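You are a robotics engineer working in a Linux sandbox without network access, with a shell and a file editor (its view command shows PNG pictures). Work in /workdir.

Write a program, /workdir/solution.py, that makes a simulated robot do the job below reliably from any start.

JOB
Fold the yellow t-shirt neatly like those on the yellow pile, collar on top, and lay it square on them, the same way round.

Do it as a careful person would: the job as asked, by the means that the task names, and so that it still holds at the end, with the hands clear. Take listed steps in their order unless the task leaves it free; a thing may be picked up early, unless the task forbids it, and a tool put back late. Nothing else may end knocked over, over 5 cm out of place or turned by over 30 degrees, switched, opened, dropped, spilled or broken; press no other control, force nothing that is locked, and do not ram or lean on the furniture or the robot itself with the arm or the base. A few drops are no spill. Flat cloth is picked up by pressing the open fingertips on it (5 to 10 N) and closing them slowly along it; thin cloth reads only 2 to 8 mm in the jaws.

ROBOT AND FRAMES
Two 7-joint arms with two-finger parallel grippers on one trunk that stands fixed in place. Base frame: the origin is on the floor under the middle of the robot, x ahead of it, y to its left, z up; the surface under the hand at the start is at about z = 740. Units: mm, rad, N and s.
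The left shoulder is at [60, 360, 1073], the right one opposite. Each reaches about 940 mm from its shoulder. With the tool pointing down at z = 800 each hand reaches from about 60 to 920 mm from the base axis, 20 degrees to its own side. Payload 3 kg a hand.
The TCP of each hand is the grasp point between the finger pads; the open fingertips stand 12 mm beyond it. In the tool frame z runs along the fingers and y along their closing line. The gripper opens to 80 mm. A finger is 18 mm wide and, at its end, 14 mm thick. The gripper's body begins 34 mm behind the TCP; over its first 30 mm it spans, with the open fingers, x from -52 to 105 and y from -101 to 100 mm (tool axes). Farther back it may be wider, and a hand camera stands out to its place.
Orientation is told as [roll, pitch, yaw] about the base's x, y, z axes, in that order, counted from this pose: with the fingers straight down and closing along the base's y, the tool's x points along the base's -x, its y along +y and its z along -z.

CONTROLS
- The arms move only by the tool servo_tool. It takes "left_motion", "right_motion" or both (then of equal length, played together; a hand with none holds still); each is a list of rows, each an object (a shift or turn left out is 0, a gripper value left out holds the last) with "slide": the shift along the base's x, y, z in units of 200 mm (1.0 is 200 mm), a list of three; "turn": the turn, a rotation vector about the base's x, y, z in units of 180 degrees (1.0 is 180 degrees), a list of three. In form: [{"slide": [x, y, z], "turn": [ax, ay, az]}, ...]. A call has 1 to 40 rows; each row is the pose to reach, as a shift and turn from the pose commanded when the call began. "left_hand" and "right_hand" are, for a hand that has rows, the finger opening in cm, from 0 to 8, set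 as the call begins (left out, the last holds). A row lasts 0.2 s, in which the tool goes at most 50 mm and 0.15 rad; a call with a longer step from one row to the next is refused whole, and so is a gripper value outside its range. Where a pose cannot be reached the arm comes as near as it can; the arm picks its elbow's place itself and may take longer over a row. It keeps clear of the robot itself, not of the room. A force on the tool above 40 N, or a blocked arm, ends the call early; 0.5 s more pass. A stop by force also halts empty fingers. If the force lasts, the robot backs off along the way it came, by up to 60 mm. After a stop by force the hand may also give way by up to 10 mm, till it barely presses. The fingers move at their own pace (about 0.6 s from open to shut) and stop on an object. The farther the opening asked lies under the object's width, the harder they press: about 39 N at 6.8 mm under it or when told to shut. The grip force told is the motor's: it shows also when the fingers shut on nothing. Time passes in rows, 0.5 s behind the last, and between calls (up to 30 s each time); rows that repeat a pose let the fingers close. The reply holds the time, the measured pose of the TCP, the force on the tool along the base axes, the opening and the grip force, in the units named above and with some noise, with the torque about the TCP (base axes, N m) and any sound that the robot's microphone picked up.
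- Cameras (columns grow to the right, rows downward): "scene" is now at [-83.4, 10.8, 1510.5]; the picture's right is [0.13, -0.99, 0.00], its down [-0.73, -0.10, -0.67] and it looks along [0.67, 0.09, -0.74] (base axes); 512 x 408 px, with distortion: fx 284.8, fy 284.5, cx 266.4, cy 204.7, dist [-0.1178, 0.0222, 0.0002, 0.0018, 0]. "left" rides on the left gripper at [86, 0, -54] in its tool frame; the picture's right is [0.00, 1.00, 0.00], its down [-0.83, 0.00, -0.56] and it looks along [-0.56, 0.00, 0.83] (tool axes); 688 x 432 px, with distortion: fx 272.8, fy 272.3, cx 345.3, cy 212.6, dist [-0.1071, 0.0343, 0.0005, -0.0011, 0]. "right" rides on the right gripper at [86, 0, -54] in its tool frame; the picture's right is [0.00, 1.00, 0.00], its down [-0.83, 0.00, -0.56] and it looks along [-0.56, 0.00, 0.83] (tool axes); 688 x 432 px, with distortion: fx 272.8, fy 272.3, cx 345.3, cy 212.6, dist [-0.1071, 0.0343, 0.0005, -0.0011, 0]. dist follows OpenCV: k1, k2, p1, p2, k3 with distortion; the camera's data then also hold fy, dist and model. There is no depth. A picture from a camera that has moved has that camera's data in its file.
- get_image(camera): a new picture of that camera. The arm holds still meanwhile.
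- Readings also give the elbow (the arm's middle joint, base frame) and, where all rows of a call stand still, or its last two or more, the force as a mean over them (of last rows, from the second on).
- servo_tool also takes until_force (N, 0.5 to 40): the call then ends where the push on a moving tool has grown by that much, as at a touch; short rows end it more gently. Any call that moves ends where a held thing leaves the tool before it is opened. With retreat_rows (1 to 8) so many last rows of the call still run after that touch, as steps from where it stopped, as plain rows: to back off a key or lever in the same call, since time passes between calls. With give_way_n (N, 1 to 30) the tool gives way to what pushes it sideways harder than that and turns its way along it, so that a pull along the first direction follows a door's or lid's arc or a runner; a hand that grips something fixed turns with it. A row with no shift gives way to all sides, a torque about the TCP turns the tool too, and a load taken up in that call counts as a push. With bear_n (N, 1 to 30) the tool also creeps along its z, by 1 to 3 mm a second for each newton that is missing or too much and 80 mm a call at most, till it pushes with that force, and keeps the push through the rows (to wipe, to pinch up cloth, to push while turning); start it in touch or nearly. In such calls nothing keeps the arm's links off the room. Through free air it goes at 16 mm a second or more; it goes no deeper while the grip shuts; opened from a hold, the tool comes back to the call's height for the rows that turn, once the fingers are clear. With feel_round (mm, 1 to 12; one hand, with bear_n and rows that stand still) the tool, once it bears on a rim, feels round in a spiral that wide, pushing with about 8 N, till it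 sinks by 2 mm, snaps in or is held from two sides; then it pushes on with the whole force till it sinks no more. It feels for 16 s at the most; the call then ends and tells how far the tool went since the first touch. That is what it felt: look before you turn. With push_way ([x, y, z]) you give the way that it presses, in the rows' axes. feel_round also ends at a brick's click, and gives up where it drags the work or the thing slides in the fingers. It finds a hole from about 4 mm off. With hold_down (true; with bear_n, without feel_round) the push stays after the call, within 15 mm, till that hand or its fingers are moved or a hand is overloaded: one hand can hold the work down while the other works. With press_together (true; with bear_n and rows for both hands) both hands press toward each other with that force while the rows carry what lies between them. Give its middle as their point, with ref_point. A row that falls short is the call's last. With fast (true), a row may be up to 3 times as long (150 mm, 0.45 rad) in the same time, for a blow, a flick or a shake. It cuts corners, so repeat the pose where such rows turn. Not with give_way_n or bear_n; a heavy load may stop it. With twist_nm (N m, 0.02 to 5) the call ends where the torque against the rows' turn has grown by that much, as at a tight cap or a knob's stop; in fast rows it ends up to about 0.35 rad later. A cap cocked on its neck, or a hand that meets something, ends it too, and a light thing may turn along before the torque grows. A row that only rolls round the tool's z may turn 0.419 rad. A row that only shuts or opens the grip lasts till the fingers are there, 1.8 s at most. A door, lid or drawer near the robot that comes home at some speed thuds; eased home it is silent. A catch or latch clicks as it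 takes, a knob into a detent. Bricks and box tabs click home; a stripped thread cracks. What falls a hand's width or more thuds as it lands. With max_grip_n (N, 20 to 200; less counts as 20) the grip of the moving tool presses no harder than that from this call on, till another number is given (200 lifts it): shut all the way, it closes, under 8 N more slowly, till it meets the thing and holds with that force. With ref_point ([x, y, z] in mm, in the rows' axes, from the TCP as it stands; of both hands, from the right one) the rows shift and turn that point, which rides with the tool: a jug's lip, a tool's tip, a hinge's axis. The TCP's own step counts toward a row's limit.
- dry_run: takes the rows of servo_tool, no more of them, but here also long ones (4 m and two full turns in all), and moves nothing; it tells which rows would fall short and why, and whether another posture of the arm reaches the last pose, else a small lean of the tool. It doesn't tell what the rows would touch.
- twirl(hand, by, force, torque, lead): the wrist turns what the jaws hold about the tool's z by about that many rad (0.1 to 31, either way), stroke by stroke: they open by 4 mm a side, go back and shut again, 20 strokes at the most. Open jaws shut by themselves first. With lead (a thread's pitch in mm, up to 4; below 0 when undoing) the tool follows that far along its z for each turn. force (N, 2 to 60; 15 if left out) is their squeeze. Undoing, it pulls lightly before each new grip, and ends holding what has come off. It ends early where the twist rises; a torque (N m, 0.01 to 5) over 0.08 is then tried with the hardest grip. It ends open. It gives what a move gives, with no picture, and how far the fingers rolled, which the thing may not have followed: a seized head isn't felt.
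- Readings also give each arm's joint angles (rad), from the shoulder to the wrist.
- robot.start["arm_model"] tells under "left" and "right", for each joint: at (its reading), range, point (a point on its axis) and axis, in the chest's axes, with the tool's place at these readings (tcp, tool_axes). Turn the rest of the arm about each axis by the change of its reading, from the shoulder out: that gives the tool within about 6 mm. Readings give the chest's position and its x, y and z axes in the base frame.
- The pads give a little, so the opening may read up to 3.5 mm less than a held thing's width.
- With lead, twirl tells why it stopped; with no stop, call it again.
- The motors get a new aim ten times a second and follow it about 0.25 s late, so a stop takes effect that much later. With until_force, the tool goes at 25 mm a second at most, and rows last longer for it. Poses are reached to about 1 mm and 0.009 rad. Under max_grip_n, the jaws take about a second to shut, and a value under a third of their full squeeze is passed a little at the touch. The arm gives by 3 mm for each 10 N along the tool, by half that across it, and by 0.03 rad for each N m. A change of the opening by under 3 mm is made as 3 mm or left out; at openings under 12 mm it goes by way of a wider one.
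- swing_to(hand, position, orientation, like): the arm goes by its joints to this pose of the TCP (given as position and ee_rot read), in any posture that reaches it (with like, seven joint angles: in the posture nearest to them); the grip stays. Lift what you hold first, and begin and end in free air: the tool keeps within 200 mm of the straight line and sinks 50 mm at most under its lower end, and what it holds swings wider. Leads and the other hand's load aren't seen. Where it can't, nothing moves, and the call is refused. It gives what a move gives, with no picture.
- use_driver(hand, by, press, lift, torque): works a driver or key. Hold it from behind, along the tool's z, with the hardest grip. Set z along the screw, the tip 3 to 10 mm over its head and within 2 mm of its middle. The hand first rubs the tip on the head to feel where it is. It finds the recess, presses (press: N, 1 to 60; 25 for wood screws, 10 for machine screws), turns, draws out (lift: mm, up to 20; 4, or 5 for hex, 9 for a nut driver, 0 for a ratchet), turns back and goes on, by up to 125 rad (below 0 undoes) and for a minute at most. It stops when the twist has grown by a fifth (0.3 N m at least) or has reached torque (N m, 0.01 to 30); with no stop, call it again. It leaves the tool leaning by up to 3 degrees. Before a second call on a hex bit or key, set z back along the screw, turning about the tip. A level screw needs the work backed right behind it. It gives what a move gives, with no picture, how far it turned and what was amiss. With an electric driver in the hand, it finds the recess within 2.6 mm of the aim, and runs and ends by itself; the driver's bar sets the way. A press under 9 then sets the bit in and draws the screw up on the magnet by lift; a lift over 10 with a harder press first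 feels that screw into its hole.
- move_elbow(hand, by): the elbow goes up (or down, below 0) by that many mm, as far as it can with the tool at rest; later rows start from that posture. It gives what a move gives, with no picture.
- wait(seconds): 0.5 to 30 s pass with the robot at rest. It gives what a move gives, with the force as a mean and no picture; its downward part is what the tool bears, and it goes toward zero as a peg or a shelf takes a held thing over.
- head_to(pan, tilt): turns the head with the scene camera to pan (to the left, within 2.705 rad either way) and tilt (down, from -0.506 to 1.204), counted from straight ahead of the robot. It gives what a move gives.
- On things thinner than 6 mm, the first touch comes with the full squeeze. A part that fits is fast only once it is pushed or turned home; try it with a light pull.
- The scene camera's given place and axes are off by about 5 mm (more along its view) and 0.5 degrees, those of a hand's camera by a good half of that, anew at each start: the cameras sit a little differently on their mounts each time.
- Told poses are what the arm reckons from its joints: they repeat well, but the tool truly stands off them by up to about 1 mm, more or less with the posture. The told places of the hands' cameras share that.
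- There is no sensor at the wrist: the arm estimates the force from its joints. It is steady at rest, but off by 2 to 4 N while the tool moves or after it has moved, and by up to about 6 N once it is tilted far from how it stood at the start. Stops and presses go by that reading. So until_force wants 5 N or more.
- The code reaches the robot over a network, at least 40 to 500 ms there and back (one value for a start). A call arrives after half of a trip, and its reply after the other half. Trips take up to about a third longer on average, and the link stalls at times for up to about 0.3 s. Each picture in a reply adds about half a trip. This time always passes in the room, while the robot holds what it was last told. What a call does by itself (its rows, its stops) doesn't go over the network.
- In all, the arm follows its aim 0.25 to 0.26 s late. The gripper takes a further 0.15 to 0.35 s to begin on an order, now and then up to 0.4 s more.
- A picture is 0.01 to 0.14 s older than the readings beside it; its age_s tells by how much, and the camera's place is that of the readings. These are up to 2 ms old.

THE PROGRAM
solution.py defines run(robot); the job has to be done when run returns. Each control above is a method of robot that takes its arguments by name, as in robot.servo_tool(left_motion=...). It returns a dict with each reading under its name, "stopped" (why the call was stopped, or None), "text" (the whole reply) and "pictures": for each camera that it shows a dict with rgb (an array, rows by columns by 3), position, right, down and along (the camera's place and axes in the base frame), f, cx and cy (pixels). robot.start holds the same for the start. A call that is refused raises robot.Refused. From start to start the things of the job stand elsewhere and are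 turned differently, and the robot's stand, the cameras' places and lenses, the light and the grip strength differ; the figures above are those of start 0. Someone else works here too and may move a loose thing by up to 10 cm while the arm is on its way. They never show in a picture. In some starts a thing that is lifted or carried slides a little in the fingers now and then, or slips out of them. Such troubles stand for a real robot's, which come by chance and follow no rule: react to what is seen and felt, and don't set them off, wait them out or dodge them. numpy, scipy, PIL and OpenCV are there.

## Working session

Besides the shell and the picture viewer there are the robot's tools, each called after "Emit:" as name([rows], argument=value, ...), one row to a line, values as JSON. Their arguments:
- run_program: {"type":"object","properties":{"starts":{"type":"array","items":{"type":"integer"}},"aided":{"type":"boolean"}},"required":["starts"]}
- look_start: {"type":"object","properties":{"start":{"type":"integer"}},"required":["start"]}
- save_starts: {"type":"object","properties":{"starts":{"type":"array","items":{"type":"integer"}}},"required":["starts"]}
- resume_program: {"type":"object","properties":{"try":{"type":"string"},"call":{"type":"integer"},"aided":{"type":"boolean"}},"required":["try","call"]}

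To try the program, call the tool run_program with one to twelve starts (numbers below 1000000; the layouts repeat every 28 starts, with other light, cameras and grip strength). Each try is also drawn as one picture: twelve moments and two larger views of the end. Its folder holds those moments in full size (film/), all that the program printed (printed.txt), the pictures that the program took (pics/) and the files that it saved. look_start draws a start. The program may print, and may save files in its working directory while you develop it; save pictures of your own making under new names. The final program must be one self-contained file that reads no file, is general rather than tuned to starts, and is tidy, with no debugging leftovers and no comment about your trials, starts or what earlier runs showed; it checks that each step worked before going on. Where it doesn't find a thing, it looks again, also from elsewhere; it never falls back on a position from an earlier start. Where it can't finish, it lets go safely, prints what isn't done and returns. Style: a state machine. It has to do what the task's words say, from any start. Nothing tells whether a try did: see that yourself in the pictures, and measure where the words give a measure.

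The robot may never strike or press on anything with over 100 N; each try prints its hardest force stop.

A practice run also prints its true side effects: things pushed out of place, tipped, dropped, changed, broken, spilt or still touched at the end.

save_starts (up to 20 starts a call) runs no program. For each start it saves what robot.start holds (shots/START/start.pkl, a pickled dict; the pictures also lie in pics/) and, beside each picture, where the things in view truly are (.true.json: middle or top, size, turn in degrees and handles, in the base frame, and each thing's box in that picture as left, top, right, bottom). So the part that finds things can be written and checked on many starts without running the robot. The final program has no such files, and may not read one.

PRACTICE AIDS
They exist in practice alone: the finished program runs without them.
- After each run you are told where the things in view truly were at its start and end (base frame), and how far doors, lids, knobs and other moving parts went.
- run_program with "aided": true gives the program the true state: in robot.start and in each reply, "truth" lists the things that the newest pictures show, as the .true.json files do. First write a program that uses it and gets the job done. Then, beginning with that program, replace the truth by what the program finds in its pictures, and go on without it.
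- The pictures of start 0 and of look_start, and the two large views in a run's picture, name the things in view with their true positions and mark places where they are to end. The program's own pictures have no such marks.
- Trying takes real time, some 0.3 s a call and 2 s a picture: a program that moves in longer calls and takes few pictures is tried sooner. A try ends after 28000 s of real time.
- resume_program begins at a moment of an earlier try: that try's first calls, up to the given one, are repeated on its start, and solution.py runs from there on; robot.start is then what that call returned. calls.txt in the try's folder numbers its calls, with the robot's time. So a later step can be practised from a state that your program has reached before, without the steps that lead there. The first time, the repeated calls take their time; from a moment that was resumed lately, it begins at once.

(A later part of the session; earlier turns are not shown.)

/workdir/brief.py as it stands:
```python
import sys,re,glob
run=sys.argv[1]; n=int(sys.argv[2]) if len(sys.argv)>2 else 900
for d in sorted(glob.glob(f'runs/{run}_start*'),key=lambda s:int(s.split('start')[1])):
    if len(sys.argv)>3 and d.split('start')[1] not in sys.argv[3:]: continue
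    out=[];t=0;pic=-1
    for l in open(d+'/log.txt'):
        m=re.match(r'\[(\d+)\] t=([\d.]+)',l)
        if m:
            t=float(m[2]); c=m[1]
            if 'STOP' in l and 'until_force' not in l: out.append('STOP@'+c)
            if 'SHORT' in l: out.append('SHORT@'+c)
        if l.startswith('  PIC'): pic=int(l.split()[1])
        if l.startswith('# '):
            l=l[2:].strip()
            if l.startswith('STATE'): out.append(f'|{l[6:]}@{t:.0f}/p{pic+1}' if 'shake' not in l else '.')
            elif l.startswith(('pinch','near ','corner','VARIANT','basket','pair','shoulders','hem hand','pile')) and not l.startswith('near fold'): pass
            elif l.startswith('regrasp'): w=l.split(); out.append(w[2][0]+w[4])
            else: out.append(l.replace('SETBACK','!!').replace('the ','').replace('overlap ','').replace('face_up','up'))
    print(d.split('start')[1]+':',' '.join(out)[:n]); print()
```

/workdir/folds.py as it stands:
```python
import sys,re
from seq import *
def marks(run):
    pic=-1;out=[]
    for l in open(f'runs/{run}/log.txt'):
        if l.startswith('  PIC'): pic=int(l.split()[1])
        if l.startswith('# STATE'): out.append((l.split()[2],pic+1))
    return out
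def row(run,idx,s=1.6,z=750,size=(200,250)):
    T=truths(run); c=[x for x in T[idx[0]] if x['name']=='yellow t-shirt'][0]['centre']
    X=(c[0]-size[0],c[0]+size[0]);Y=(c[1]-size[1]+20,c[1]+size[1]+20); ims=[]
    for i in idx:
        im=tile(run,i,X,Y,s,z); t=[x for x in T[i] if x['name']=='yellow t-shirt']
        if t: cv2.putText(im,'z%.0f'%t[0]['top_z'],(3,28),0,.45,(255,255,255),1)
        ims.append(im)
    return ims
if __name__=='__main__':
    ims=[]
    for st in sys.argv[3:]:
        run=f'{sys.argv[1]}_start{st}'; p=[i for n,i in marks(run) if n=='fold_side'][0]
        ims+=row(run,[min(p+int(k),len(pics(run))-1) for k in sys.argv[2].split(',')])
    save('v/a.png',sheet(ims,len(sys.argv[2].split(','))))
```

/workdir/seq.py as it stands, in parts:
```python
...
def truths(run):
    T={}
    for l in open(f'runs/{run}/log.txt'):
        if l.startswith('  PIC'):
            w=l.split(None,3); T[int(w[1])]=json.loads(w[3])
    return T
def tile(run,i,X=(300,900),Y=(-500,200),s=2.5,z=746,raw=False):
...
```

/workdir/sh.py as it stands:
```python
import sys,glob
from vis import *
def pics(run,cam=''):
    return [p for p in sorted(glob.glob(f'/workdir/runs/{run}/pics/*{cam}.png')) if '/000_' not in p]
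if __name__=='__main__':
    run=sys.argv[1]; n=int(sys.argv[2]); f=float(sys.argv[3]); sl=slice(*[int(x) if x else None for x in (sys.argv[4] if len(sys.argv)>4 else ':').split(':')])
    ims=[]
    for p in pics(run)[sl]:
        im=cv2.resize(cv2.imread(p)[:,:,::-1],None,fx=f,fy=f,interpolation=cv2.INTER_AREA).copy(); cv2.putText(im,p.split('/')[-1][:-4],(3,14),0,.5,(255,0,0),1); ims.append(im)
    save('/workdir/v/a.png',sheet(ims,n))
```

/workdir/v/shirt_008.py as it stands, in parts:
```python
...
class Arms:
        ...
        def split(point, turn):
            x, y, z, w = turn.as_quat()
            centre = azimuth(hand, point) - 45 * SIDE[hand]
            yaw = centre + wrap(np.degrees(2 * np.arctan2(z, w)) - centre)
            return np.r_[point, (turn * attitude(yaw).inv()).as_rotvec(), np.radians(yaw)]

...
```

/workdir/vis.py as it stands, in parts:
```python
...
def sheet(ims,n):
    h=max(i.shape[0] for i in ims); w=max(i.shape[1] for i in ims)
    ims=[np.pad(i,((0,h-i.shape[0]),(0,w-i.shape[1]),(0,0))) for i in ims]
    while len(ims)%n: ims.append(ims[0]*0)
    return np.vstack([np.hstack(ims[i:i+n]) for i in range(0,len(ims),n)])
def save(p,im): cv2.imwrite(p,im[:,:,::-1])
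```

```bash
cd /workdir && cat > pilev.py <<'EOF'
import sys
from folds import *
ims=[]
def box(im,run,i,c):
    P=[x for x in truths(run)[i] if x['name']=='folded yellow t-shirt']
    if not P: return im
    p=max(P,key=lambda x:x['centre'][2]); a=np.radians(p['yaw']); u=np.array([np.cos(a),np.sin(a)]); v=np.array([-u[1],u[0]])
    q=[np.array(p['centre'][:2])+i_*94.5*u+j*114.5*v for i_,j in((1,1),(1,-1),(-1,-1),(-1,1))]
    px=np.array([[c[1]+170-y,c[0]+150-x] for x,y in q]).astype(np.int32); cv2.polylines(im,[px],True,(255,0,255),1); return im
def on_pile(run,i):
    c=[x for x in truths(run)[i] if x['name']=='yellow t-shirt'][0]['centre']
    return box(row(run,[i],1.0,795,(150,150))[0],run,i,c)
if __name__=='__main__':
  for st in sys.argv[2:]:
    run=f'{sys.argv[1]}_start{st}'; p=[i for n,i in marks(run) if n=='stack'][0]; n=len(pics(run))
    ims+=row(run,[p-3],1.6,756,(240,240))
    ims+=row(run,[p-1],1.0,756,(150,150))
    ims.append(cv2.resize(tile(run,p+2,(0,300),(0,300),1.0,raw=True),(300,300)))
    for i in (p+3,p+4,p+5):
        ims.append(on_pile(run,i) if i<n else ims[-1]*0)
  save('v/a.png',sheet(ims,6))
EOF
python pilev.py 015 2 16 4 18 1; python brief.py 015 3500 2 16 4 18 1 5 13| grep -o "|fold_side.*" | sed 's/lean [a-z]* [0-9]* //g'
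```

```text
|fold_side@200/p22 side 1 [[147.0, 0.0], [188.0, 338.0]] [50. 88.] edges [141, 142, 193, 164, 48, 72, 89, 95] |fold_side@232/p23 first fold [47. 90.] side -1 [[-128.0, 3.0], [-184.0, 346.0]] [52. 87.] edges [60, 79, 93, 94, 34, 60, 77, 85] strip Block(577,-60 a-97.5 146x421 out18 fill0.95) |fold_in_half@272/p24 packet Block(564,-149 a-97.1 166x212 out5 fill0.95) collar half 227 |stack@318/p26 result Block(587,-541 a26.5 167x224 out7 fill0.95) result Block(588,-541 a25.8 167x228 out9 fill0.96) result Block(588,-542 a24.9 168x227 out10 fill0.97)
|fold_side@175/p22 side 1 [[145.0, 0.0], [170.0, 338.0]] [60. 90.] edges [143, 140, 190, 163, 59, 80, 93, 95] |fold_side@202/p23 first fold [58. 93.] side -1 [[-130.0, 12.0], [-170.0, 349.0]] [61. 88.] edges [68, 86, 94, 99, 46, 68, 80, 83] strip Block(638,-80 a-96.7 158x423 out12 fill0.95) |fold_in_half@238/p24 packet Block(625,-172 a-96.5 169x219 out4 fill0.96) collar half 228 |stack@279/p26 result Block(569,-663 a28.7 170x233 out1 fill0.94) result Block(569,-663 a28.8 170x234 out1 fill0.94) result Block(569,-664 a28.4 172x233 out2 fill0.94)
|fold_side@246/p27 side 1 [[132.0, 9.0], [231.0, 299.0]] [50. 88.] edges [158, 144, 224, 131, 46, 72, 85, 90] |fold_side@284/p28 first fold [47. 88.] side -1 [[-145.0, 29.0], [-207.0, 311.0]] [52. 88.] edges [43, 61, 72, 75, 55, 66, 82, 88] strip Block(688,-109 a-96.4 133x396 out16 fill0.94) |fold_in_half@325/p29 packet Block(679,-181 a-97.5 148x216 out6 fill0.95) collar half 233 |stack@360/p31 result Block(589,-533 a-16.7 170x229 out3 fill0.92) result Block(589,-533 a-16.8 170x231 out3 fill0.92) result Block(589,-533 a-16.6 170x230 out2 fill0.92)
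|fold_side@226/p25 side 1 [[141.0, 31.0], [203.0, 318.0]] [60. 90.] edges [144, 141, 191, 135, 56, 79, 93, 99] |fold_side@258/p26 first fold [56. 95.] side -1 [[-132.0, -7.0], [-181.0, 336.0]] [62. 88.] edges [78, 92, 99, 100, 47, 75, 96, 101] strip Block(621,-70 a-104.9 169x412 out17 fill0.95) |fold_in_half@295/p27 packet Block(596,-151 a-105.0 182x225 out8 fill0.96) collar half 234 |stack@330/p29 result Block(573,-684 a2.2 192x229 out9 fill0.92) result Block(573,-684 a2.3 196x228 out9 fill0.92) result Block(574,-685 a2.9 198x229 out11 fill0.92)
|fold_side@214/p25 side 1 [[131.0, -1.0], [164.0, 347.0]] [70. 92.] edges [142, 151, 189, 178, 62, 85, 96, 101] |fold_side@243/p26 first fold [62. 97.] side -1 [[-127.0, 11.0], [-167.0, 359.0]] [74. 89.] edges [78, 93, 100, 102, 54, 75, 84, 89] strip Block(555,-70 a-99.2 172x424 out10 fill0.95) |fold_in_half@283/p27 packet Block(539,-160 a-100.4 175x234 out6 fill0.97) collar half 237 |stack@316/p29 result Block(486,-652 a12.7 207x234 out29 fill0.91) result Block(482,-650 a10.5 209x234 out26 fill0.90) result Block(484,-650 a9.6 217x233 out27 fill0.87)
|fold_side@247/p24 side 1 [[148.0, 11.0], [190.0, 327.0]] [60. 90.] edges [141, 141, 208, 145, 45, 79, 96, 105] |fold_side@281/p25 first fold [46. 99.] side -1 [[-130.0, 16.0], [-194.0, 322.0]] [67. 85.] edges [57, 61, 66, 65, 39, 73, 96, 105] strip Block(684,-150 a-95.4 139x408 out16 fill0.96) |fold_in_half@311/p26 packet Block(674,-229 a-95.4 157x218 out7 fill0.96) collar half 233 |stack@352/p28 result Block(709,-672 a17.7 173x227 out4 fill0.95) result Block(708,-671 a18.5 170x233 out7 fill0.96) result Block(710,-672 a17.0 176x233 out6 fill0.94)
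|fold_side@204/p22 side 1 [[139.0, 11.0], [179.0, 320.0]] [50. 88.] edges [144, 142, 190, 145, 50, 74, 91, 97] |fold_side@238/p23 first fold [49. 92.] side -1 [[-131.0, 10.0], [-173.0, 338.0]] [51. 86.] edges [50, 69, 83, 87, 38, 66, 84, 91] strip Block(642,-77 a-98.6 142x410 out18 fill0.94) |fold_in_half@278/p24 packet Block(626,-160 a-99.1 160x213 out7 fill0.95) collar half 226 |stack@320/p26 result Block(544,-475 a8.4 164x225 out6 fill0.95) result Block(545,-475 a7.1 162x227 out8 fill0.96) result Block(545,-476 a5.6 167x226 out7 fill0.95)
```

View /workdir/v/a.png

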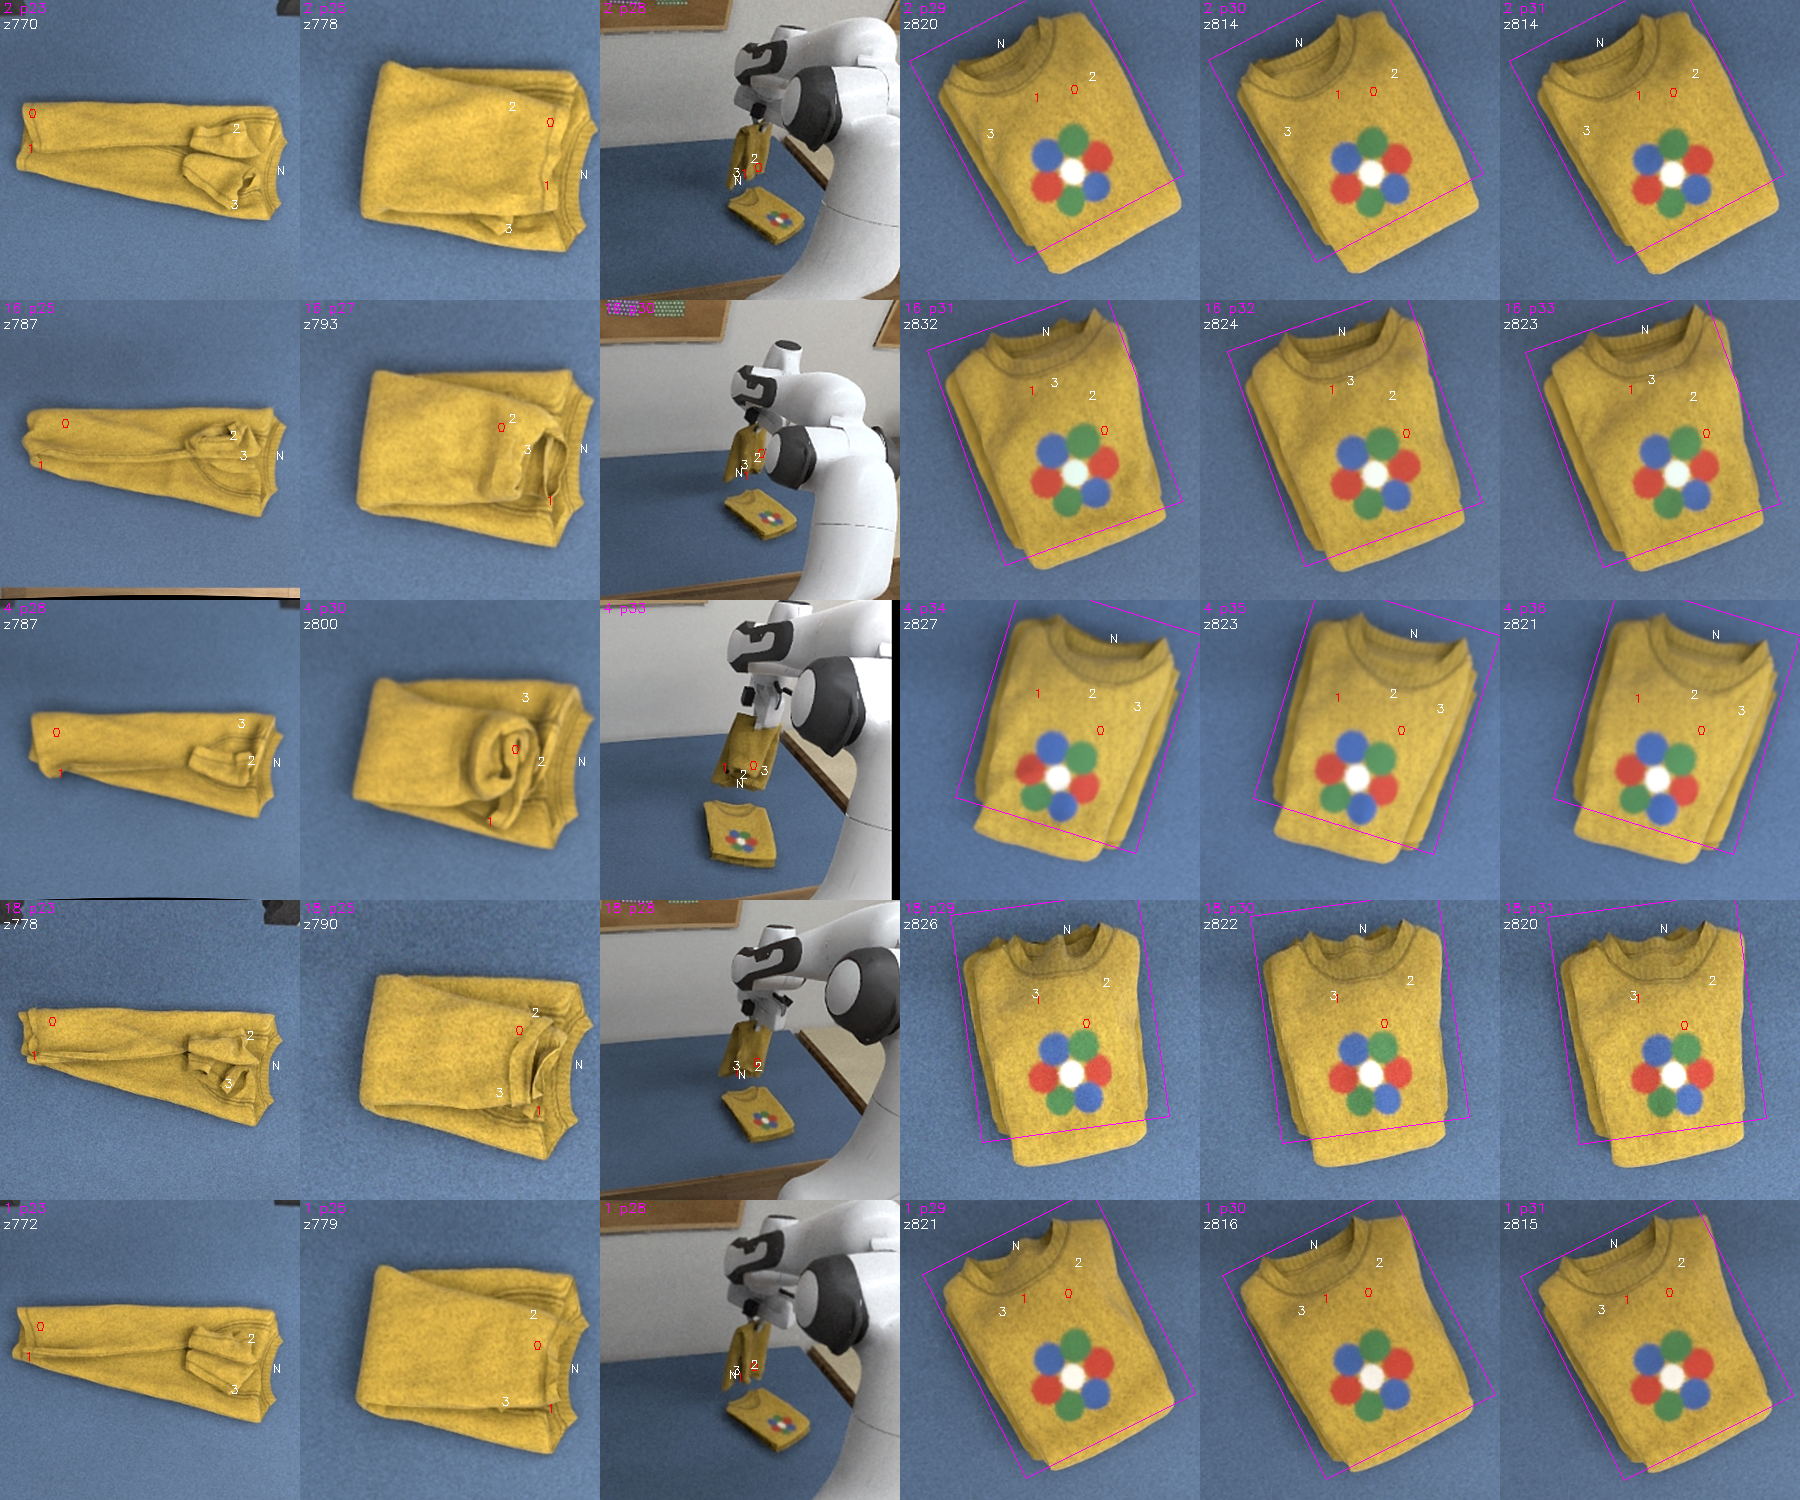

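```bash
cd /workdir && python pilev.py 015 5 13; cp v/a.png v/b.png; python brief.py 015 3000 12 22 9 7 19 | sed 's/lean [a-z]* [0-9]* //g; s/ hem \[[^c]*cuff \[[^a]*area/ area/g'
```

```text
7: |survey@0/p0 |pick_up@5/p3 . r278 . |make_room@32/p6 . l415 . . . r450 |find_corner@101/p20 span 192 -> 262 |inspect@137/p23 inspect 1259 up 0 Spread(388,-65 a1.6 ov0.83 top19 area 109) |take_shoulders@140/p24 span 284 -> 370 |inspect@162/p25 inspect 1050 up 0 Spread(359,-7 a-9.8 ov0.74 top17 area 106) |take_hem@167/p26 span 371 -> 381 |inspect@194/p27 inspect 1195 up 0 Spread(545,192 a-84.2 ov0.78 top18 area 113) |take_shoulders@200/p28 span 241 -> 317 |inspect@236/p29 inspect 1446 up 0 Spread(401,-22 a-1.1 ov0.96 top11 area 135) |take_hem@241/p30 span 287 -> 333 |inspect@267/p31 inspect 1582 up 1 Spread(593,154 a-99.3 ov0.97 top5 area 136) |take_hem@274/p32 span 273 -> 327 |inspect@313/p33 inspect 1572 up 0 Spread(581,156 a-101.6 ov0.97 top4 area 133) collar tips [[-72.0, 402.0], [52.0, 414.0]] |fold_side@321/p34 side 1 [[147.0, 1.0], [183.0, 332.0]] [70. 92.] edges [147, 145, 197, 146, 71, 87, 96, 98] |fold_side@353/p35 first fold [73. 96.] side -1 [[-137.0, 6.0], [-188.0, 332.0]] [68. 90.] edges [68, 88, 103, 110, 61, 80, 88, 89] strip Block(551,-40 a-98.6 170x419 out14 fill0.97)

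9: |survey@0/p0 |pick_up@6/p3 . r273 . |make_room@30/p6 . l401 . r388 . l381 |find_corner@79/p17 SHORT@60 !! a hand fell short of its goal |recover@94/p19 STOP@62 !! a move was stopped: stopped in row 8 (left hand): force on tool passed its limit at 40 N (readings are from after stop); commanded pose is now measured one |recover@98/p19 swing refused swing refused . l405 . r372 . l338 . r453 |find_corner@166/p31 SHORT@112 !! a hand fell short of its goal |recover@181/p33 SHORT@114 !! a hand fell short of its goal |recover@185/p33 swing refused SHORT@117 !! a hand fell short of its goal

12: |survey@0/p0 |pick_up@6/p3 . r342 . |make_room@32/p6 . l439 . r453 |find_corner@72/p14 span 194 -> 254 |inspect@107/p17 inspect 880 up 0 Spread(253,132 a-28.7 ov0.47 top40 area 62) |pick_corner@111/p18 . l458 . r443 . l434 |find_corner@158/p27 span 251 -> 329 |inspect@196/p30 inspect 926 up 0 Spread(511,175 a-83.5 ov0.54 top13 area 77) |take_shoulders@200/p31 span 255 -> 346 |inspect@242/p32 inspect 1211 up 0 Spread(794,-58 a-176.8 ov0.77 top21 area 104) |take_hem@245/p33 span 277 -> 336 |inspect@270/p34 inspect 1533 up 0 Spread(599,140 a-101.5 ov0.95 top2 area 139) collar tips [[-53.0, 425.0], [43.0, 421.0]] |fold_side@276/p35 side 1 [[146.0, 8.0], [183.0, 342.0]] [60. 90.] edges [148, 148, 189, 169, 65, 81, 93, 99] |fold_side@305/p36 first fold [65. 93.] side -1 [[-134.0, 4.0], [-171.0, 348.0]] [58. 89.] edges [63, 81, 93, 100, 51, 70, 79, 85] strip Block(563,-65 a-99.7 155x430 out16 fill0.95) |fold_in_half@346/p37 packet Block(544,-160 a-99.1 169x223 out6 fill0.95) collar half 230

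19: |survey@0/p0 |pick_up@5/p3 . r339 . |make_room@34/p6 . l437 . r467 |find_corner@81/p14 span 192 -> 288 |inspect@120/p17 inspect 1419 up 0 Spread(400,-30 a2.0 ov0.91 top19 area 116) |take_shoulders@123/p18 span 217 -> 278 |inspect@153/p19 inspect 1494 up 1 Spread(787,-66 a172.5 ov0.95 top9 area 130) |take_hem@157/p20 span 245 -> 305 |inspect@184/p21 inspect 1504 up 1 Spread(678,137 a-100.1 ov0.94 top17 area 124) |take_hem@191/p22 SHORT@89 !! a hand fell short of its goal |recover@196/p22 |inspect@208/p23 inspect 1381 up 1 Spread(677,141 a-99.4 ov0.94 top14 area 124) |take_shoulders@210/p24 span 266 -> 352 |inspect@245/p25 inspect 1561 up 1 Spread(781,-56 a-179.9 ov0.98 top4 area 139) |take_hem@250/p26 span 270 -> 319 |inspect@279/p27 inspect 1570 up 1 Spread(661,119 a-99.8 ov0.98 top4 area 133) |take_hem@286/p28 span 266 -> 333 |inspect@327/p29 inspect 1511 up 0 Spread(670,139 a-97.3 ov0.92 top10 area 125) collar tips [[-44.0, 412.0], [56.0, 407.0]] |fold_side@334/p30 side 1 [[145.0, 33.0], [172.0, 341.0]] [70. 92.] edges [158, 151, 209, 129, 65, 92, 106, 111] |fold_side@365/p31 first fold [ 68. 108.] side -1 [[-140.0, 41.0], [-216.0, 301.0]] [71. 84.] edges [74, 81, 89, 90, 63, 86, 104, 108] strip Block(639,-67 a-100.6 169x384 out14 fill0.98)

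22: |survey@0/p0 |pick_up@6/p3 . r213 . |make_room@38/p6 . . . l395 . r399 . l393 |find_corner@129/p23 span 191 -> 233 |inspect@167/p26 inspect 763 up 0 Spread(763,-141 a148.3 ov0.37 top28 area 49) |pick_corner@171/p27 STOP@96 !! a move was stopped: stopped in row 9 (left hand): force on tool passed its limit at 40 N (readings are from after stop); commanded pose is now measured one |recover@188/p27 . l437 . r403 . l434 |find_corner@246/p36 span 190 -> 273 |inspect@288/p39 inspect 1124 up 0 Spread(745,-154 a141.5 ov0.83 top43 area 110) |take_shoulders@292/p40 span 210 -> 268 |inspect@318/p41 inspect 1511 up 0 Spread(788,-47 a-174.3 ov0.95 top22 area 126) |take_hem@322/p42 span 262 -> 328 |inspect@352/p43 inspect 1551 up 0 Spread(596,137 a-101.0 ov0.96 top2 area 136) collar tips [[-63.0, 412.0], [53.0, 413.0]] |fold_side@360/p44 side 1 [[145.0, 8.0], [166.0, 352.0]] [60. 90.] edges [146, 151, 198, 156, 62, 81, 93, 98]
```

View /workdir/v/b.png

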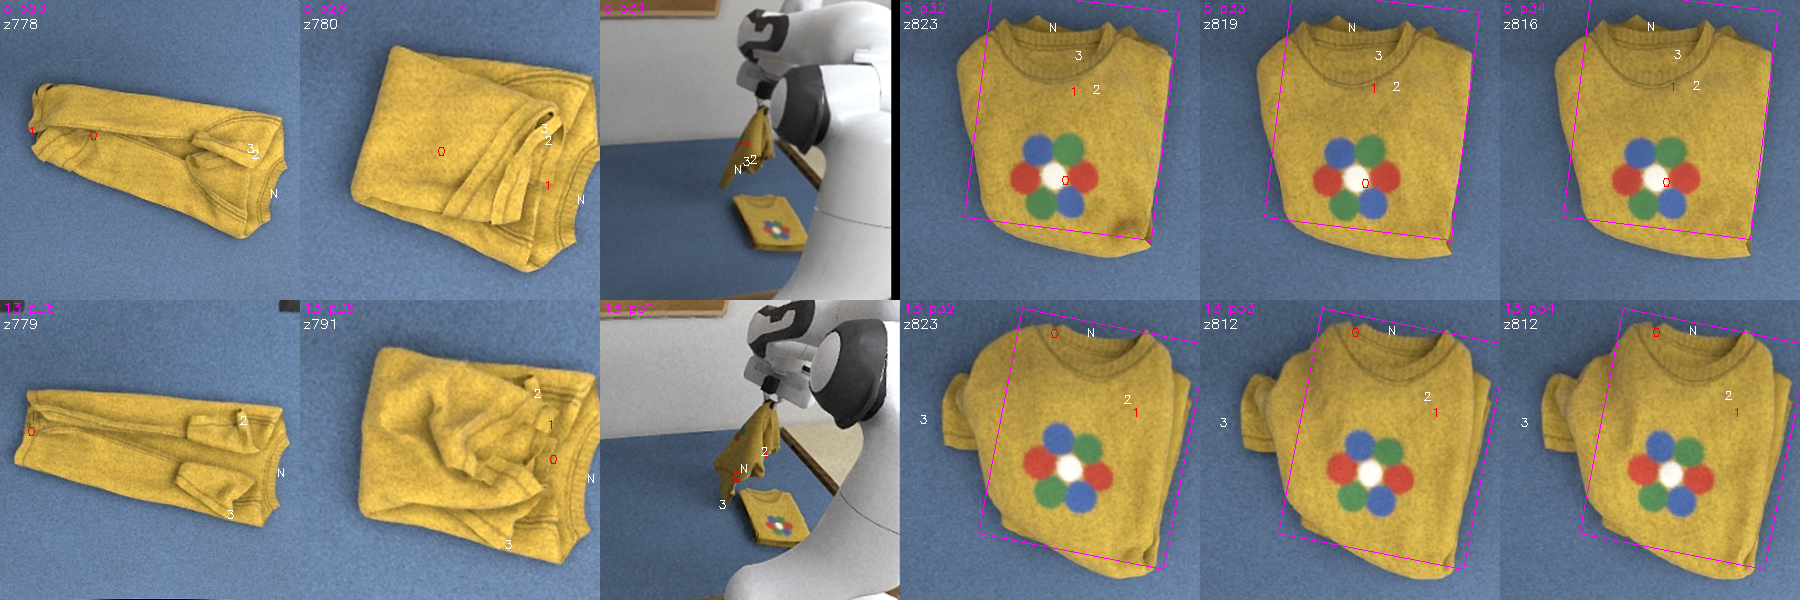

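```bash
cd /workdir && cat > show.sh <<'EOF'
#!/bin/bash
# show.sh RUN START lo hi
awk -v lo=$3 -v hi=$4 '/^\[/{n=substr($1,2,length($1)-2)+0} n>=lo && n<=hi && !/^  PIC/' runs/$1_start$2/log.txt | sed -E 's/real=[0-9]+ //; s/ SHORT time.*/ SHORT/; s/ like=\[[^]]*\]//; s/ orientation=\[[^]]*\]//' | cut -c1-${5:-330}; echo
EOF
chmod +x show.sh; ./show.sh 015 9 55 64; ./show.sh 015 9 109 118; ./show.sh 015 22 89 98; ./show.sh 015 19 87 90; grep -A3 "^\[60\]\|^60" runs/015_start9/calls.txt | cut -c1-400 | head
```

```text
[55] t=87.3 head_to pan=-0.15 tilt=0.8 L(424,123,795) g4.9 F(2,0,0) R(424,-216,796) g2.6 F(1,-0,2) E (202,268,1352) (205,-314,1362) Q 0.58,0.29,-0.00,2.65,0.01,0.10,-0.92 0.29,0.23,0.04,2.78,-0.23,0.04,-0.93
[56] t=87.3 get_image camera=scene L(424,123,795) g4.9 F(2,0,0) R(424,-216,796) g2.6 F(1,-0,2) E (202,268,1352) (205,-314,1362) Q 0.58,0.29,-0.00,2.65,0.01,0.10,-0.92 0.29,0.23,0.04,2.78,-0.23,0.04,-0.93
# hem hand right apex at -0.23
[57] t=90.0  left_hand=6.0 L(424,124,905) g60.3 F(3,-1,-0) R(424,-216,795) g2.6 F(1,0,2) E (112,326,1394) (205,-314,1362) Q 0.57,-0.07,0.01,2.68,0.00,0.42,-0.91 0.29,0.23,0.04,2.78,-0.23,0.04,-0.93
[58] t=92.0  left_hand=8.0 L(554,9,1072) g80.0 F(1,0,-1) R(424,-216,796) g2.6 F(-1,-1,2) E (194,264,1355) (205,-314,1362) Q 0.60,0.27,0.04,1.67,-0.08,1.35,-0.38 0.29,0.23,0.04,2.78,-0.23,0.04,-0.94
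[59] t=92.0 get_image camera=left L(554,9,1072) g80.0 F(1,0,-1) R(424,-216,796) g2.6 F(-1,-1,2) E (194,264,1355) (205,-314,1362) Q 0.60,0.27,0.04,1.67,-0.08,1.35,-0.38 0.29,0.23,0.04,2.78,-0.23,0.04,-0.94
# corner [ 482. -384.] spot [ 479. -361.]
# pinch left [ 479. -361.] cost 0 yaw -71 pitch -18 end -71
[60] t=93.6  left_hand=3.6 L(522,-146,1004) g36.5 F(1,1,0) R(424,-216,796) g2.6 F(-1,0,1) E (213,205,1316) (205,-314,1362) Q 0.76,0.47,0.09,1.58,-0.04,1.08,-0.27 0.29,0.23,0.04,2.78,-0.23,0.04,-0.93 SHORT
# SETBACK a hand fell short of its goal
# STATE recover
[61] t=94.4   L(522,-147,1015) g36.5 F(2,1,-1) R(424,-216,807) g2.6 F(-1,1,-1) E (212,207,1318) (192,-319,1369) Q 0.76,0.47,0.09,1.57,-0.04,1.10,-0.28 0.25,0.18,0.08,2.79,-0.20,0.07,-0.95
[62] t=98.5  left_hand=6.0 L(522,-150,1026) g60.6 F(1,-2,-1) R(423,-218,914) g2.6 F(1,-0,2) E (198,223,1335) (121,-508,1358) Q 0.73,0.38,0.10,1.71,-0.01,0.90,-0.30 -1.69,0.54,1.88,2.79,-1.02,0.55,-0.41 STOP stopped in row 8 (left hand): the force on the tool passed its limit at 40 N (the readings are from after the stop); the co
# SETBACK a move was stopped: stopped in row 8 (left hand): the force on the tool passed its limit at 40 N (the readings are from after the stop); the commanded pose is now the measured one
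# STATE recover
# swing refused
[63] t=99.4   L(524,-147,1036) g60.6 F(2,-0,-0) R(423,-217,925) g2.6 F(1,-0,1) E (197,225,1337) (115,-519,1353) Q 0.73,0.37,0.10,1.69,-0.02,0.93,-0.30 -1.71,0.58,1.92,2.79,-1.00,0.62,-0.42
# swing refused
[64] t=100.8 move_elbow hand=right by=37.13522106208884 L(524,-147,1037) g60.6 F(3,0,-0) R(423,-216,925) g2.6 F(-0,1,1) E (197,225,1337) (89,-441,1388) Q 0.73,0.37,0.10,1.69,-0.02,0.93,-0.30 -2.04,0.36,2.29,2.83,-0.61,0.43,-0.69

[109] t=177.3  left_hand=6.0 L(424,156,906) g59.7 F(1,0,-1) R(424,-248,795) g1.7 F(0,-0,0) E (99,332,1396) (202,-320,1364) Q 0.38,-0.11,0.14,2.74,0.04,0.41,-1.00 0.27,0.21,0.01,2.82,-0.08,0.00,-1.12
[110] t=179.3  left_hand=8.0 L(553,9,1072) g79.8 F(2,-0,-1) R(424,-248,795) g1.7 F(-0,0,0) E (200,273,1355) (202,-320,1364) Q 0.45,0.28,0.22,1.68,-0.13,1.36,-0.35 0.27,0.21,0.01,2.82,-0.08,0.00,-1.12
[111] t=179.3 get_image camera=left L(553,9,1072) g79.8 F(2,-0,-1) R(424,-248,795) g1.7 F(-0,0,0) E (200,273,1355) (202,-320,1364) Q 0.45,0.28,0.22,1.68,-0.13,1.36,-0.35 0.27,0.21,0.01,2.82,-0.08,0.00,-1.12
# corner [ 460. -398.] spot [ 463. -403.]
# pinch left [ 463. -403.] cost 0 yaw -77 pitch -18 end -77
[112] t=181.1  left_hand=3.6 L(513,-173,1000) g36.2 F(3,1,-1) R(424,-248,795) g1.7 F(0,-0,1) E (223,213,1315) (202,-320,1364) Q 0.64,0.49,0.27,1.62,-0.12,0.95,-0.24 0.27,0.21,0.01,2.82,-0.08,0.00,-1.12 SHORT
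# SETBACK a hand fell short of its goal
# STATE recover
[113] t=181.9   L(514,-173,1012) g36.2 F(2,-1,-1) R(424,-248,807) g1.7 F(-0,-1,2) E (221,215,1318) (189,-325,1371) Q 0.63,0.47,0.27,1.61,-0.11,0.98,-0.25 0.25,0.17,0.03,2.83,-0.08,0.04,-1.13
[114] t=185.3  left_hand=6.0 L(514,-173,1012) g60.3 F(2,0,-1) R(424,-248,836) g1.7 F(0,0,1) E (129,136,1300) (154,-333,1385) Q 1.54,0.61,-0.84,1.61,0.55,1.03,-0.62 0.22,0.05,0.07,2.86,-0.03,0.11,-1.16 SHORT
# SETBACK a hand fell short of its goal
# STATE recover
[115] t=187.4 swing_to hand=left position=[513.6, -172.6, 1012.4] L(514,-172,1012) g60.3 F(2,0,-1) R(424,-248,836) g1.7 F(0,-0,0) E (194,196,1322) (154,-333,1385) Q 0.91,0.45,-0.06,1.63,0.06,0.94,-0.35 0.22,0.05,0.07,2.86,-0.03,0.11,-1.16
[116] t=189.1   L(513,-173,1025) g60.3 F(2,0,-1) R(424,-247,848) g1.7 F(0,0,-2) E (156,166,1317) (139,-336,1389) Q 1.31,0.50,-0.54,1.61,0.33,1.00,-0.50 0.22,0.00,0.08,2.86,-0.01,0.15,-1.18
# swing refused
[117] t=190.6  left_hand=6.0 L(513,-173,1024) g60.3 F(2,0,-1) R(424,-247,848) g1.7 F(0,0,-2) E (156,166,1317) (139,-336,1389) Q 1.31,0.50,-0.54,1.61,0.33,1.00,-0.50 0.22,0.00,0.08,2.86,-0.00,0.15,-1.18 SHORT
# SETBACK a hand fell short of its goal

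[89] t=170.9  right_hand=8.0 left_hand=8.0 L(581,270,1130) g79.9 F(-1,-1,-2) R(561,-50,1143) g79.9 F(-0,-0,1) E (110,349,1396) (185,-296,1368) Q 0.11,-0.10,0.06,2.03,0.00,1.21,-0.18 0.37,0.19,0.17,1.61,0.05,1.49,0.54
[90] t=170.9 get_image camera=right L(581,270,1130) g79.9 F(-1,-1,-2) R(561,-50,1143) g79.9 F(-0,-0,1) E (110,349,1396) (185,-296,1368) Q 0.11,-0.10,0.06,2.03,0.00,1.21,-0.18 0.37,0.19,0.17,1.61,0.05,1.49,0.54
# inspect 763 up 0 Spread(763,-141 a148.3 ov0.37 top28 hem [-224.  298.] [186. 253.] cuff [-229.  306.] [147. 353.] area 49)
# STATE pick_corner
[91] t=173.2   L(580,270,1130) g79.9 F(-2,-2,-1) R(560,-50,1143) g79.9 F(-0,-0,1) E (110,350,1396) (185,-296,1368) Q 0.11,-0.10,0.06,2.03,0.01,1.21,-0.19 0.37,0.19,0.17,1.62,0.06,1.49,0.53
# pinch right [630. 116.] cost 2 yaw 50 pitch -2 end 50
[92] t=176.3  right_hand=4.4 L(580,270,1130) g79.9 F(-1,-1,-2) R(630,118,767) g44.0 F(-0,-0,2) E (110,350,1396) (319,-186,1168) Q 0.11,-0.10,0.06,2.03,0.01,1.21,-0.19 0.53,1.02,0.22,1.31,-0.25,0.81,-0.04
[93] t=178.0  bear_n=8 L(580,270,1130) g79.9 F(-1,-1,-2) R(630,117,759) g44.0 F(-1,0,1) E (110,350,1396) (320,-185,1163) Q 0.11,-0.10,0.06,2.03,0.01,1.21,-0.19 0.54,1.04,0.22,1.30,-0.25,0.80,-0.04
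[94] t=179.7  bear_n=8 L(580,270,1130) g79.9 F(-1,-1,-2) R(631,118,756) g44.0 F(-1,-2,7) E (110,350,1396) (321,-184,1159) Q 0.11,-0.10,0.06,2.03,0.01,1.21,-0.19 0.54,1.05,0.22,1.28,-0.25,0.80,-0.05
[95] t=185.6  bear_n=8 right_hand=0.0 L(580,270,1130) g79.9 F(-1,0,-2) R(632,118,756) g3.5 F(-0,0,8) E (110,350,1396) (321,-184,1160) Q 0.11,-0.10,0.06,2.03,0.01,1.21,-0.19 0.54,1.05,0.21,1.29,-0.25,0.79,-0.04
[96] t=188.3   L(580,271,1136) g79.9 F(-2,-0,-2) R(628,114,1083) g3.4 F(-1,0,-5) E (108,351,1396) (253,-233,1304) Q 0.11,-0.10,0.05,2.03,0.04,1.21,-0.21 0.48,0.54,0.29,1.34,-0.17,1.12,-0.10 STOP stopped in row 9 (left hand): the force on the tool passed its limit at 40 N (the readings are from after the stop); the commanded pose
# SETBACK a move was stopped: stopped in row 9 (left hand): the force on the tool passed its limit at 40 N (the readings are from after the stop); the commanded pose is now the measured one
# STATE recover
[97] t=189.4   L(580,271,1147) g79.9 F(-0,-0,-2) R(630,113,1096) g3.4 F(-0,1,-0) E (107,351,1396) (253,-233,1304) Q 0.11,-0.11,0.05,2.00,0.03,1.24,-0.21 0.48,0.54,0.29,1.31,-0.17,1.16,-0.09
[98] t=191.8  left_hand=6.0 L(580,271,1148) g60.1 F(0,-1,-2) R(630,113,1096) g3.4 F(-0,-1,1) E (65,355,1400) (242,-242,1317) Q 0.11,-0.24,0.05,2.21,0.02,0.93,-0.20 0.46,0.48,0.30,1.43,-0.16,1.02,-0.09

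[87] t=193.1 swing_to hand=left position=[580.7, 270.0, 1130.8] L(581,270,1131) g79.8 F(-2,-2,-0) R(549,-100,1142) g79.9 F(2,1,4) E (111,349,1395) (157,-317,1382) Q 0.08,-0.10,0.09,2.03,0.01,1.21,-0.19 0.26,0.07,0.21,1.76,0.06,1.46,0.46
[88] t=193.9   L(580,271,1131) g79.8 F(-2,-1,0) R(549,-100,1142) g79.9 F(2,1,4) E (110,349,1396) (157,-317,1382) Q 0.07,-0.10,0.09,2.03,0.01,1.21,-0.19 0.26,0.07,0.21,1.76,0.06,1.46,0.46
# pinch right [534. 141.] cost 35 yaw 5 pitch -2 end 187
[89] t=195.9  right_hand=3.8 L(580,271,1130) g79.8 F(-2,-1,0) R(534,134,917) g37.9 F(1,2,5) E (110,349,1396) (253,-209,1289) Q 0.07,-0.10,0.09,2.03,0.01,1.21,-0.19 0.57,0.60,0.28,1.64,-0.19,0.94,0.84 SHORT
# SETBACK a hand fell short of its goal
# STATE recover
[90] t=197.5   L(580,271,1142) g79.8 F(-1,-1,-2) R(534,134,930) g37.9 F(2,-0,3) E (108,349,1396) (250,-212,1294) Q 0.07,-0.10,0.09,2.00,0.01,1.24,-0.19 0.57,0.58,0.28,1.63,-0.19,0.96,0.83

60 93.6 s servo_tool
61 94.4 s servo_tool
62 98.5 s servo_tool
63 99.4 s servo_tool
```

```bash
cd /workdir && python seq.py 015 6 9:17-18 9:31-32 22:23-26 22:36-39 12:14-17 12:27-30 7:20-23
```

```text
(no output)
```

View /workdir/v/a.png

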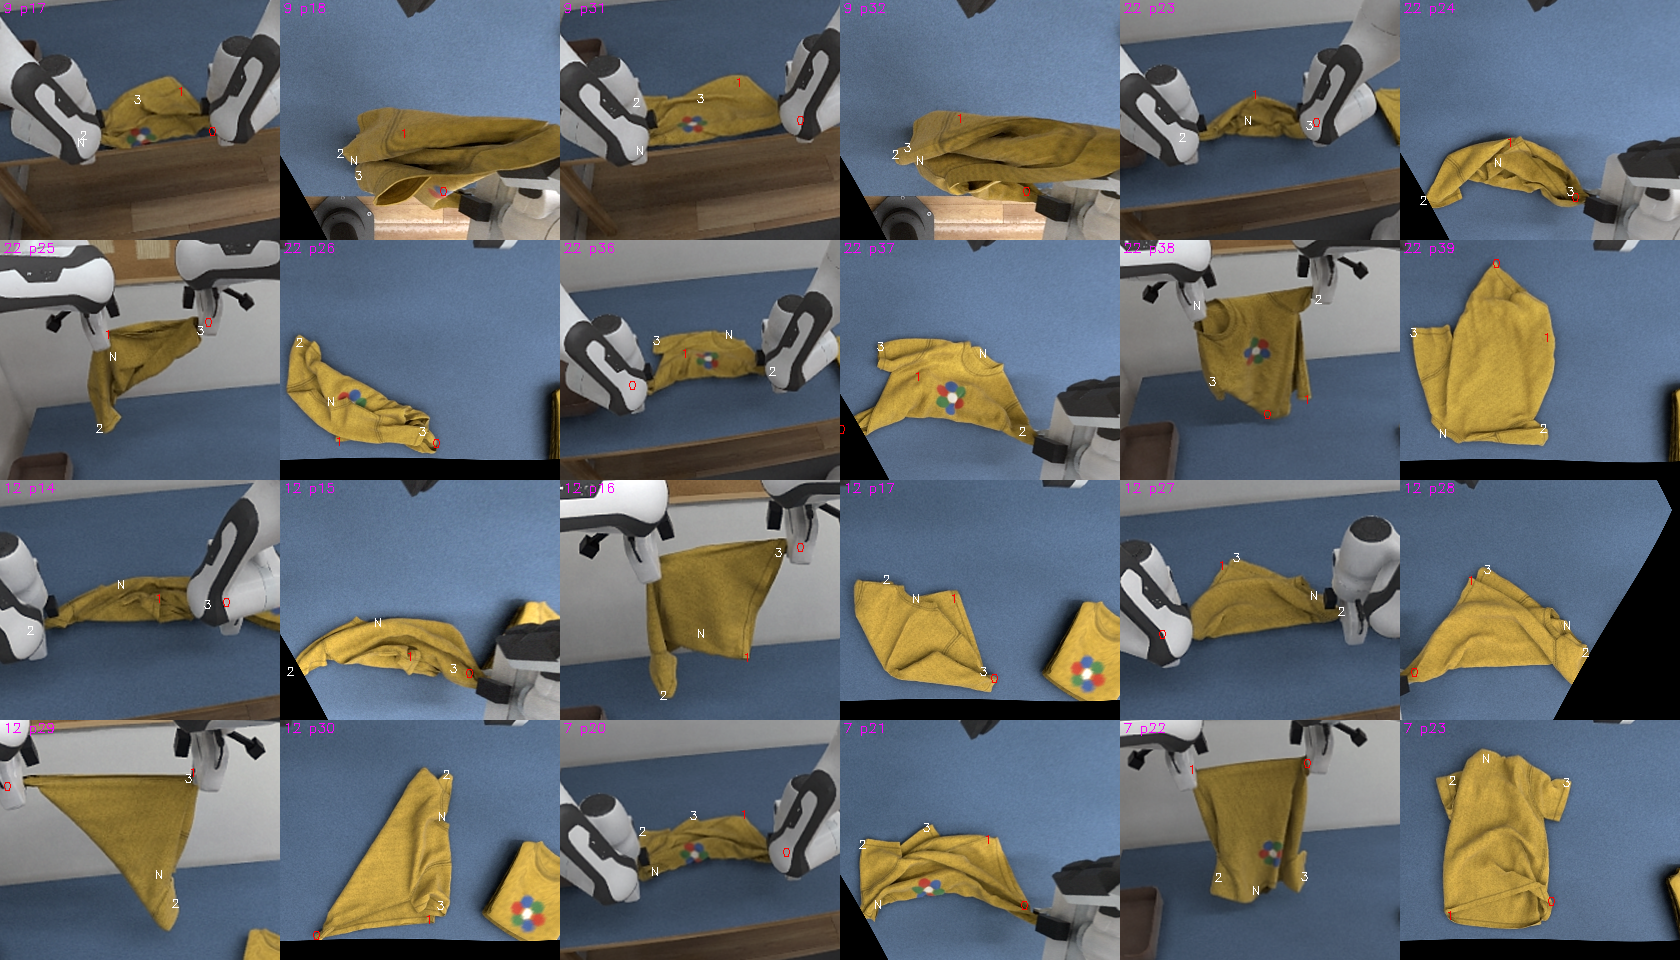

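```bash
cd /workdir && cat > perr.py <<'EOF'
import sys,glob,json,re
import numpy as np
from seq import truths
def pile_frame(T):
    for i in sorted(T,reverse=True):
        P=[x for x in T[i] if x['name']=='folded yellow t-shirt']
        if P:
            p=max(P,key=lambda x:x['centre'][2]); a=np.radians(p['yaw']+90); v=np.array([np.cos(a),np.sin(a)]); u=np.array([v[1],-v[0]])
            return i,lambda q:(np.array(q[:2])-p['centre'][:2])@np.array([u,v]).T
if __name__=='__main__':
  for st in sys.argv[2:]:
    run=f'{sys.argv[1]}_start{st}'; T=truths(run); i,loc=pile_frame(T)
    t=[x for x in T[i] if x['name']=='yellow t-shirt'][0]
    print(st,'corners',[loc(c).round().astype(int).tolist() for c in t['corners']],'neck',loc(t['neck']).round(),'centre',loc(t['centre']).round(),'top',t['top_z'])
    L=open(f'runs/{run}/log.txt').read()
    m=re.findall(r'# pile Block\((-?\d+),(-?\d+) a(-?[\d.]+) (\d+)x(\d+)',L)[-1]; print('    measured pile',loc([float(m[0]),float(m[1])]).round(),m[2:])
    tail=L[L.rindex('# pile Block'):]
    for l in tail.split('\n'):
        if 'right_hand=4.0' in l: print('    hand',loc([float(x) for x in re.search(r' R\(([^)]*)\)',prev)[1].split(',')]).round(),re.search(r' R\([^)]*\) g[\d.]+',prev)[0])
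        if l.startswith('['): prev=l
EOF
python perr.py 015 2 16 4 18 1
python - <<'EOF'
import glob,json,numpy as np
from seq import truths
# sudden moves of pile or basket over all logged runs
for d in sorted(glob.glob('runs/0*_start*/log.txt')):
    run=d.split('/')[1]
    try: T=truths(run)
    except Exception as e: continue
    seen={}
    for i in sorted(T):
        for x in T[i]:
            if x['name']=='folded yellow t-shirt':
                k=x['centre'][2]>760; c=np.array(x['centre'][:2])
                if k in seen and np.linalg.norm(c-seen[k])>6: print(run,i,'pile moved',seen[k],c)
                seen[k]=c
            if x['name']=='felt basket' and i<6:
                c=np.array(x['centre'][:2])
                if 'b' in seen and np.linalg.norm(c-seen['b'])>6: print(run,i,'basket moved',seen['b'],c)
                seen['b']=c
EOF
ls runs/015_start9/film; python - <<'EOF'
import cv2,glob,numpy as np
from sh import pics
ps=pics('015_start9'); f=sorted(glob.glob('runs/015_start9/film/*'))
ims=[cv2.resize(cv2.imread(p),(688,432)) for p in (ps[18],ps[32],f[-1],f[-2])]
cv2.imwrite('v/a.png',np.vstack([np.hstack(ims[:2]),np.hstack(ims[2:])]))
EOF
```

```text
2 corners [[81, 80], [-76, 89], [-71, -138], [75, -143]] neck [-7. 90.] centre [  5. -39.] top 814.0
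    measured pile [ -1. -10.] ('28.6', '174', '214')
    hand [   1. -111.]  R(494,-703,814) g9.0
16 corners [[80, 101], [-74, 90], [-60, -128], [66, -126]] neck [25. 96.] centre [  8. -26.] top 823.0
    measured pile [-1. -5.] ('20.6', '177', '219')
    hand [   1. -105.]  R(625,-704,815) g10.1
4 corners [[-77, 80], [-59, -137], [53, -133], [65, 102]] neck [12. 90.] centre [  3. -34.] top 821.0
    measured pile [ -2. -11.] ('-17.0', '180', '216')
    hand [  -2. -110.]  R(508,-507,816) g8.3
18 corners [[104, 83], [-78, 78], [-62, -134], [72, -129]] neck [18. 88.] centre [  8. -33.] top 820.0
    measured pile [ -4. -13.] ('9.1', '173', '211')
    hand [  -2. -111.]  R(462,-487,814) g9.9
1 corners [[101, 89], [-85, 98], [-68, -119], [68, -120]] neck [  3. 103.] centre [  5. -18.] top 815.0
    measured pile [-3. -5.] ('28.2', '175', '215')
    hand [  -1. -104.]  R(504,-586,813) g9.0
009_start0 4 basket moved [704. 164.] [704. 398.]
009_start13 4 basket moved [498. 108.] [500. 366.]
009_start14 4 basket moved [685. 111.] [685. 364.]
009_start16 4 basket moved [696. 112.] [696. 368.]
009_start19 4 basket moved [693. 113.] [693. 368.]
009_start21 4 basket moved [635. 180.] [634. 362.]
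009_start22 4 basket moved [508. 174.] [509. 365.]
009_start26 4 basket moved [677. 138.] [676. 398.]
009_start3 4 basket moved [656. 108.] [658. 361.]
009_start6 4 basket moved [652. 195.] [654. 399.]
009_start7 4 basket moved [564. 113.] [562. 367.]
009_start9 4 basket moved [715. 191.] [717. 395.]
010_start0 4 basket moved [704. 164.] [703. 397.]
010_start13 4 basket moved [498. 108.] [499. 366.]
010_start16 4 basket moved [696. 112.] [695. 366.]
010_start19 4 basket moved [693. 113.] [694. 367.]
010_start26 4 basket moved [677. 138.] [676. 398.]
010_start6 4 basket moved [652. 195.] [651. 400.]
00_0s.png
01_19s.png
02_34s.png
03_51s.png
04_62s.png
05_75s.png
06_94s.png
07_115s.png
08_130s.png
09_149s.png
10_161s.png
11_191s.png
```

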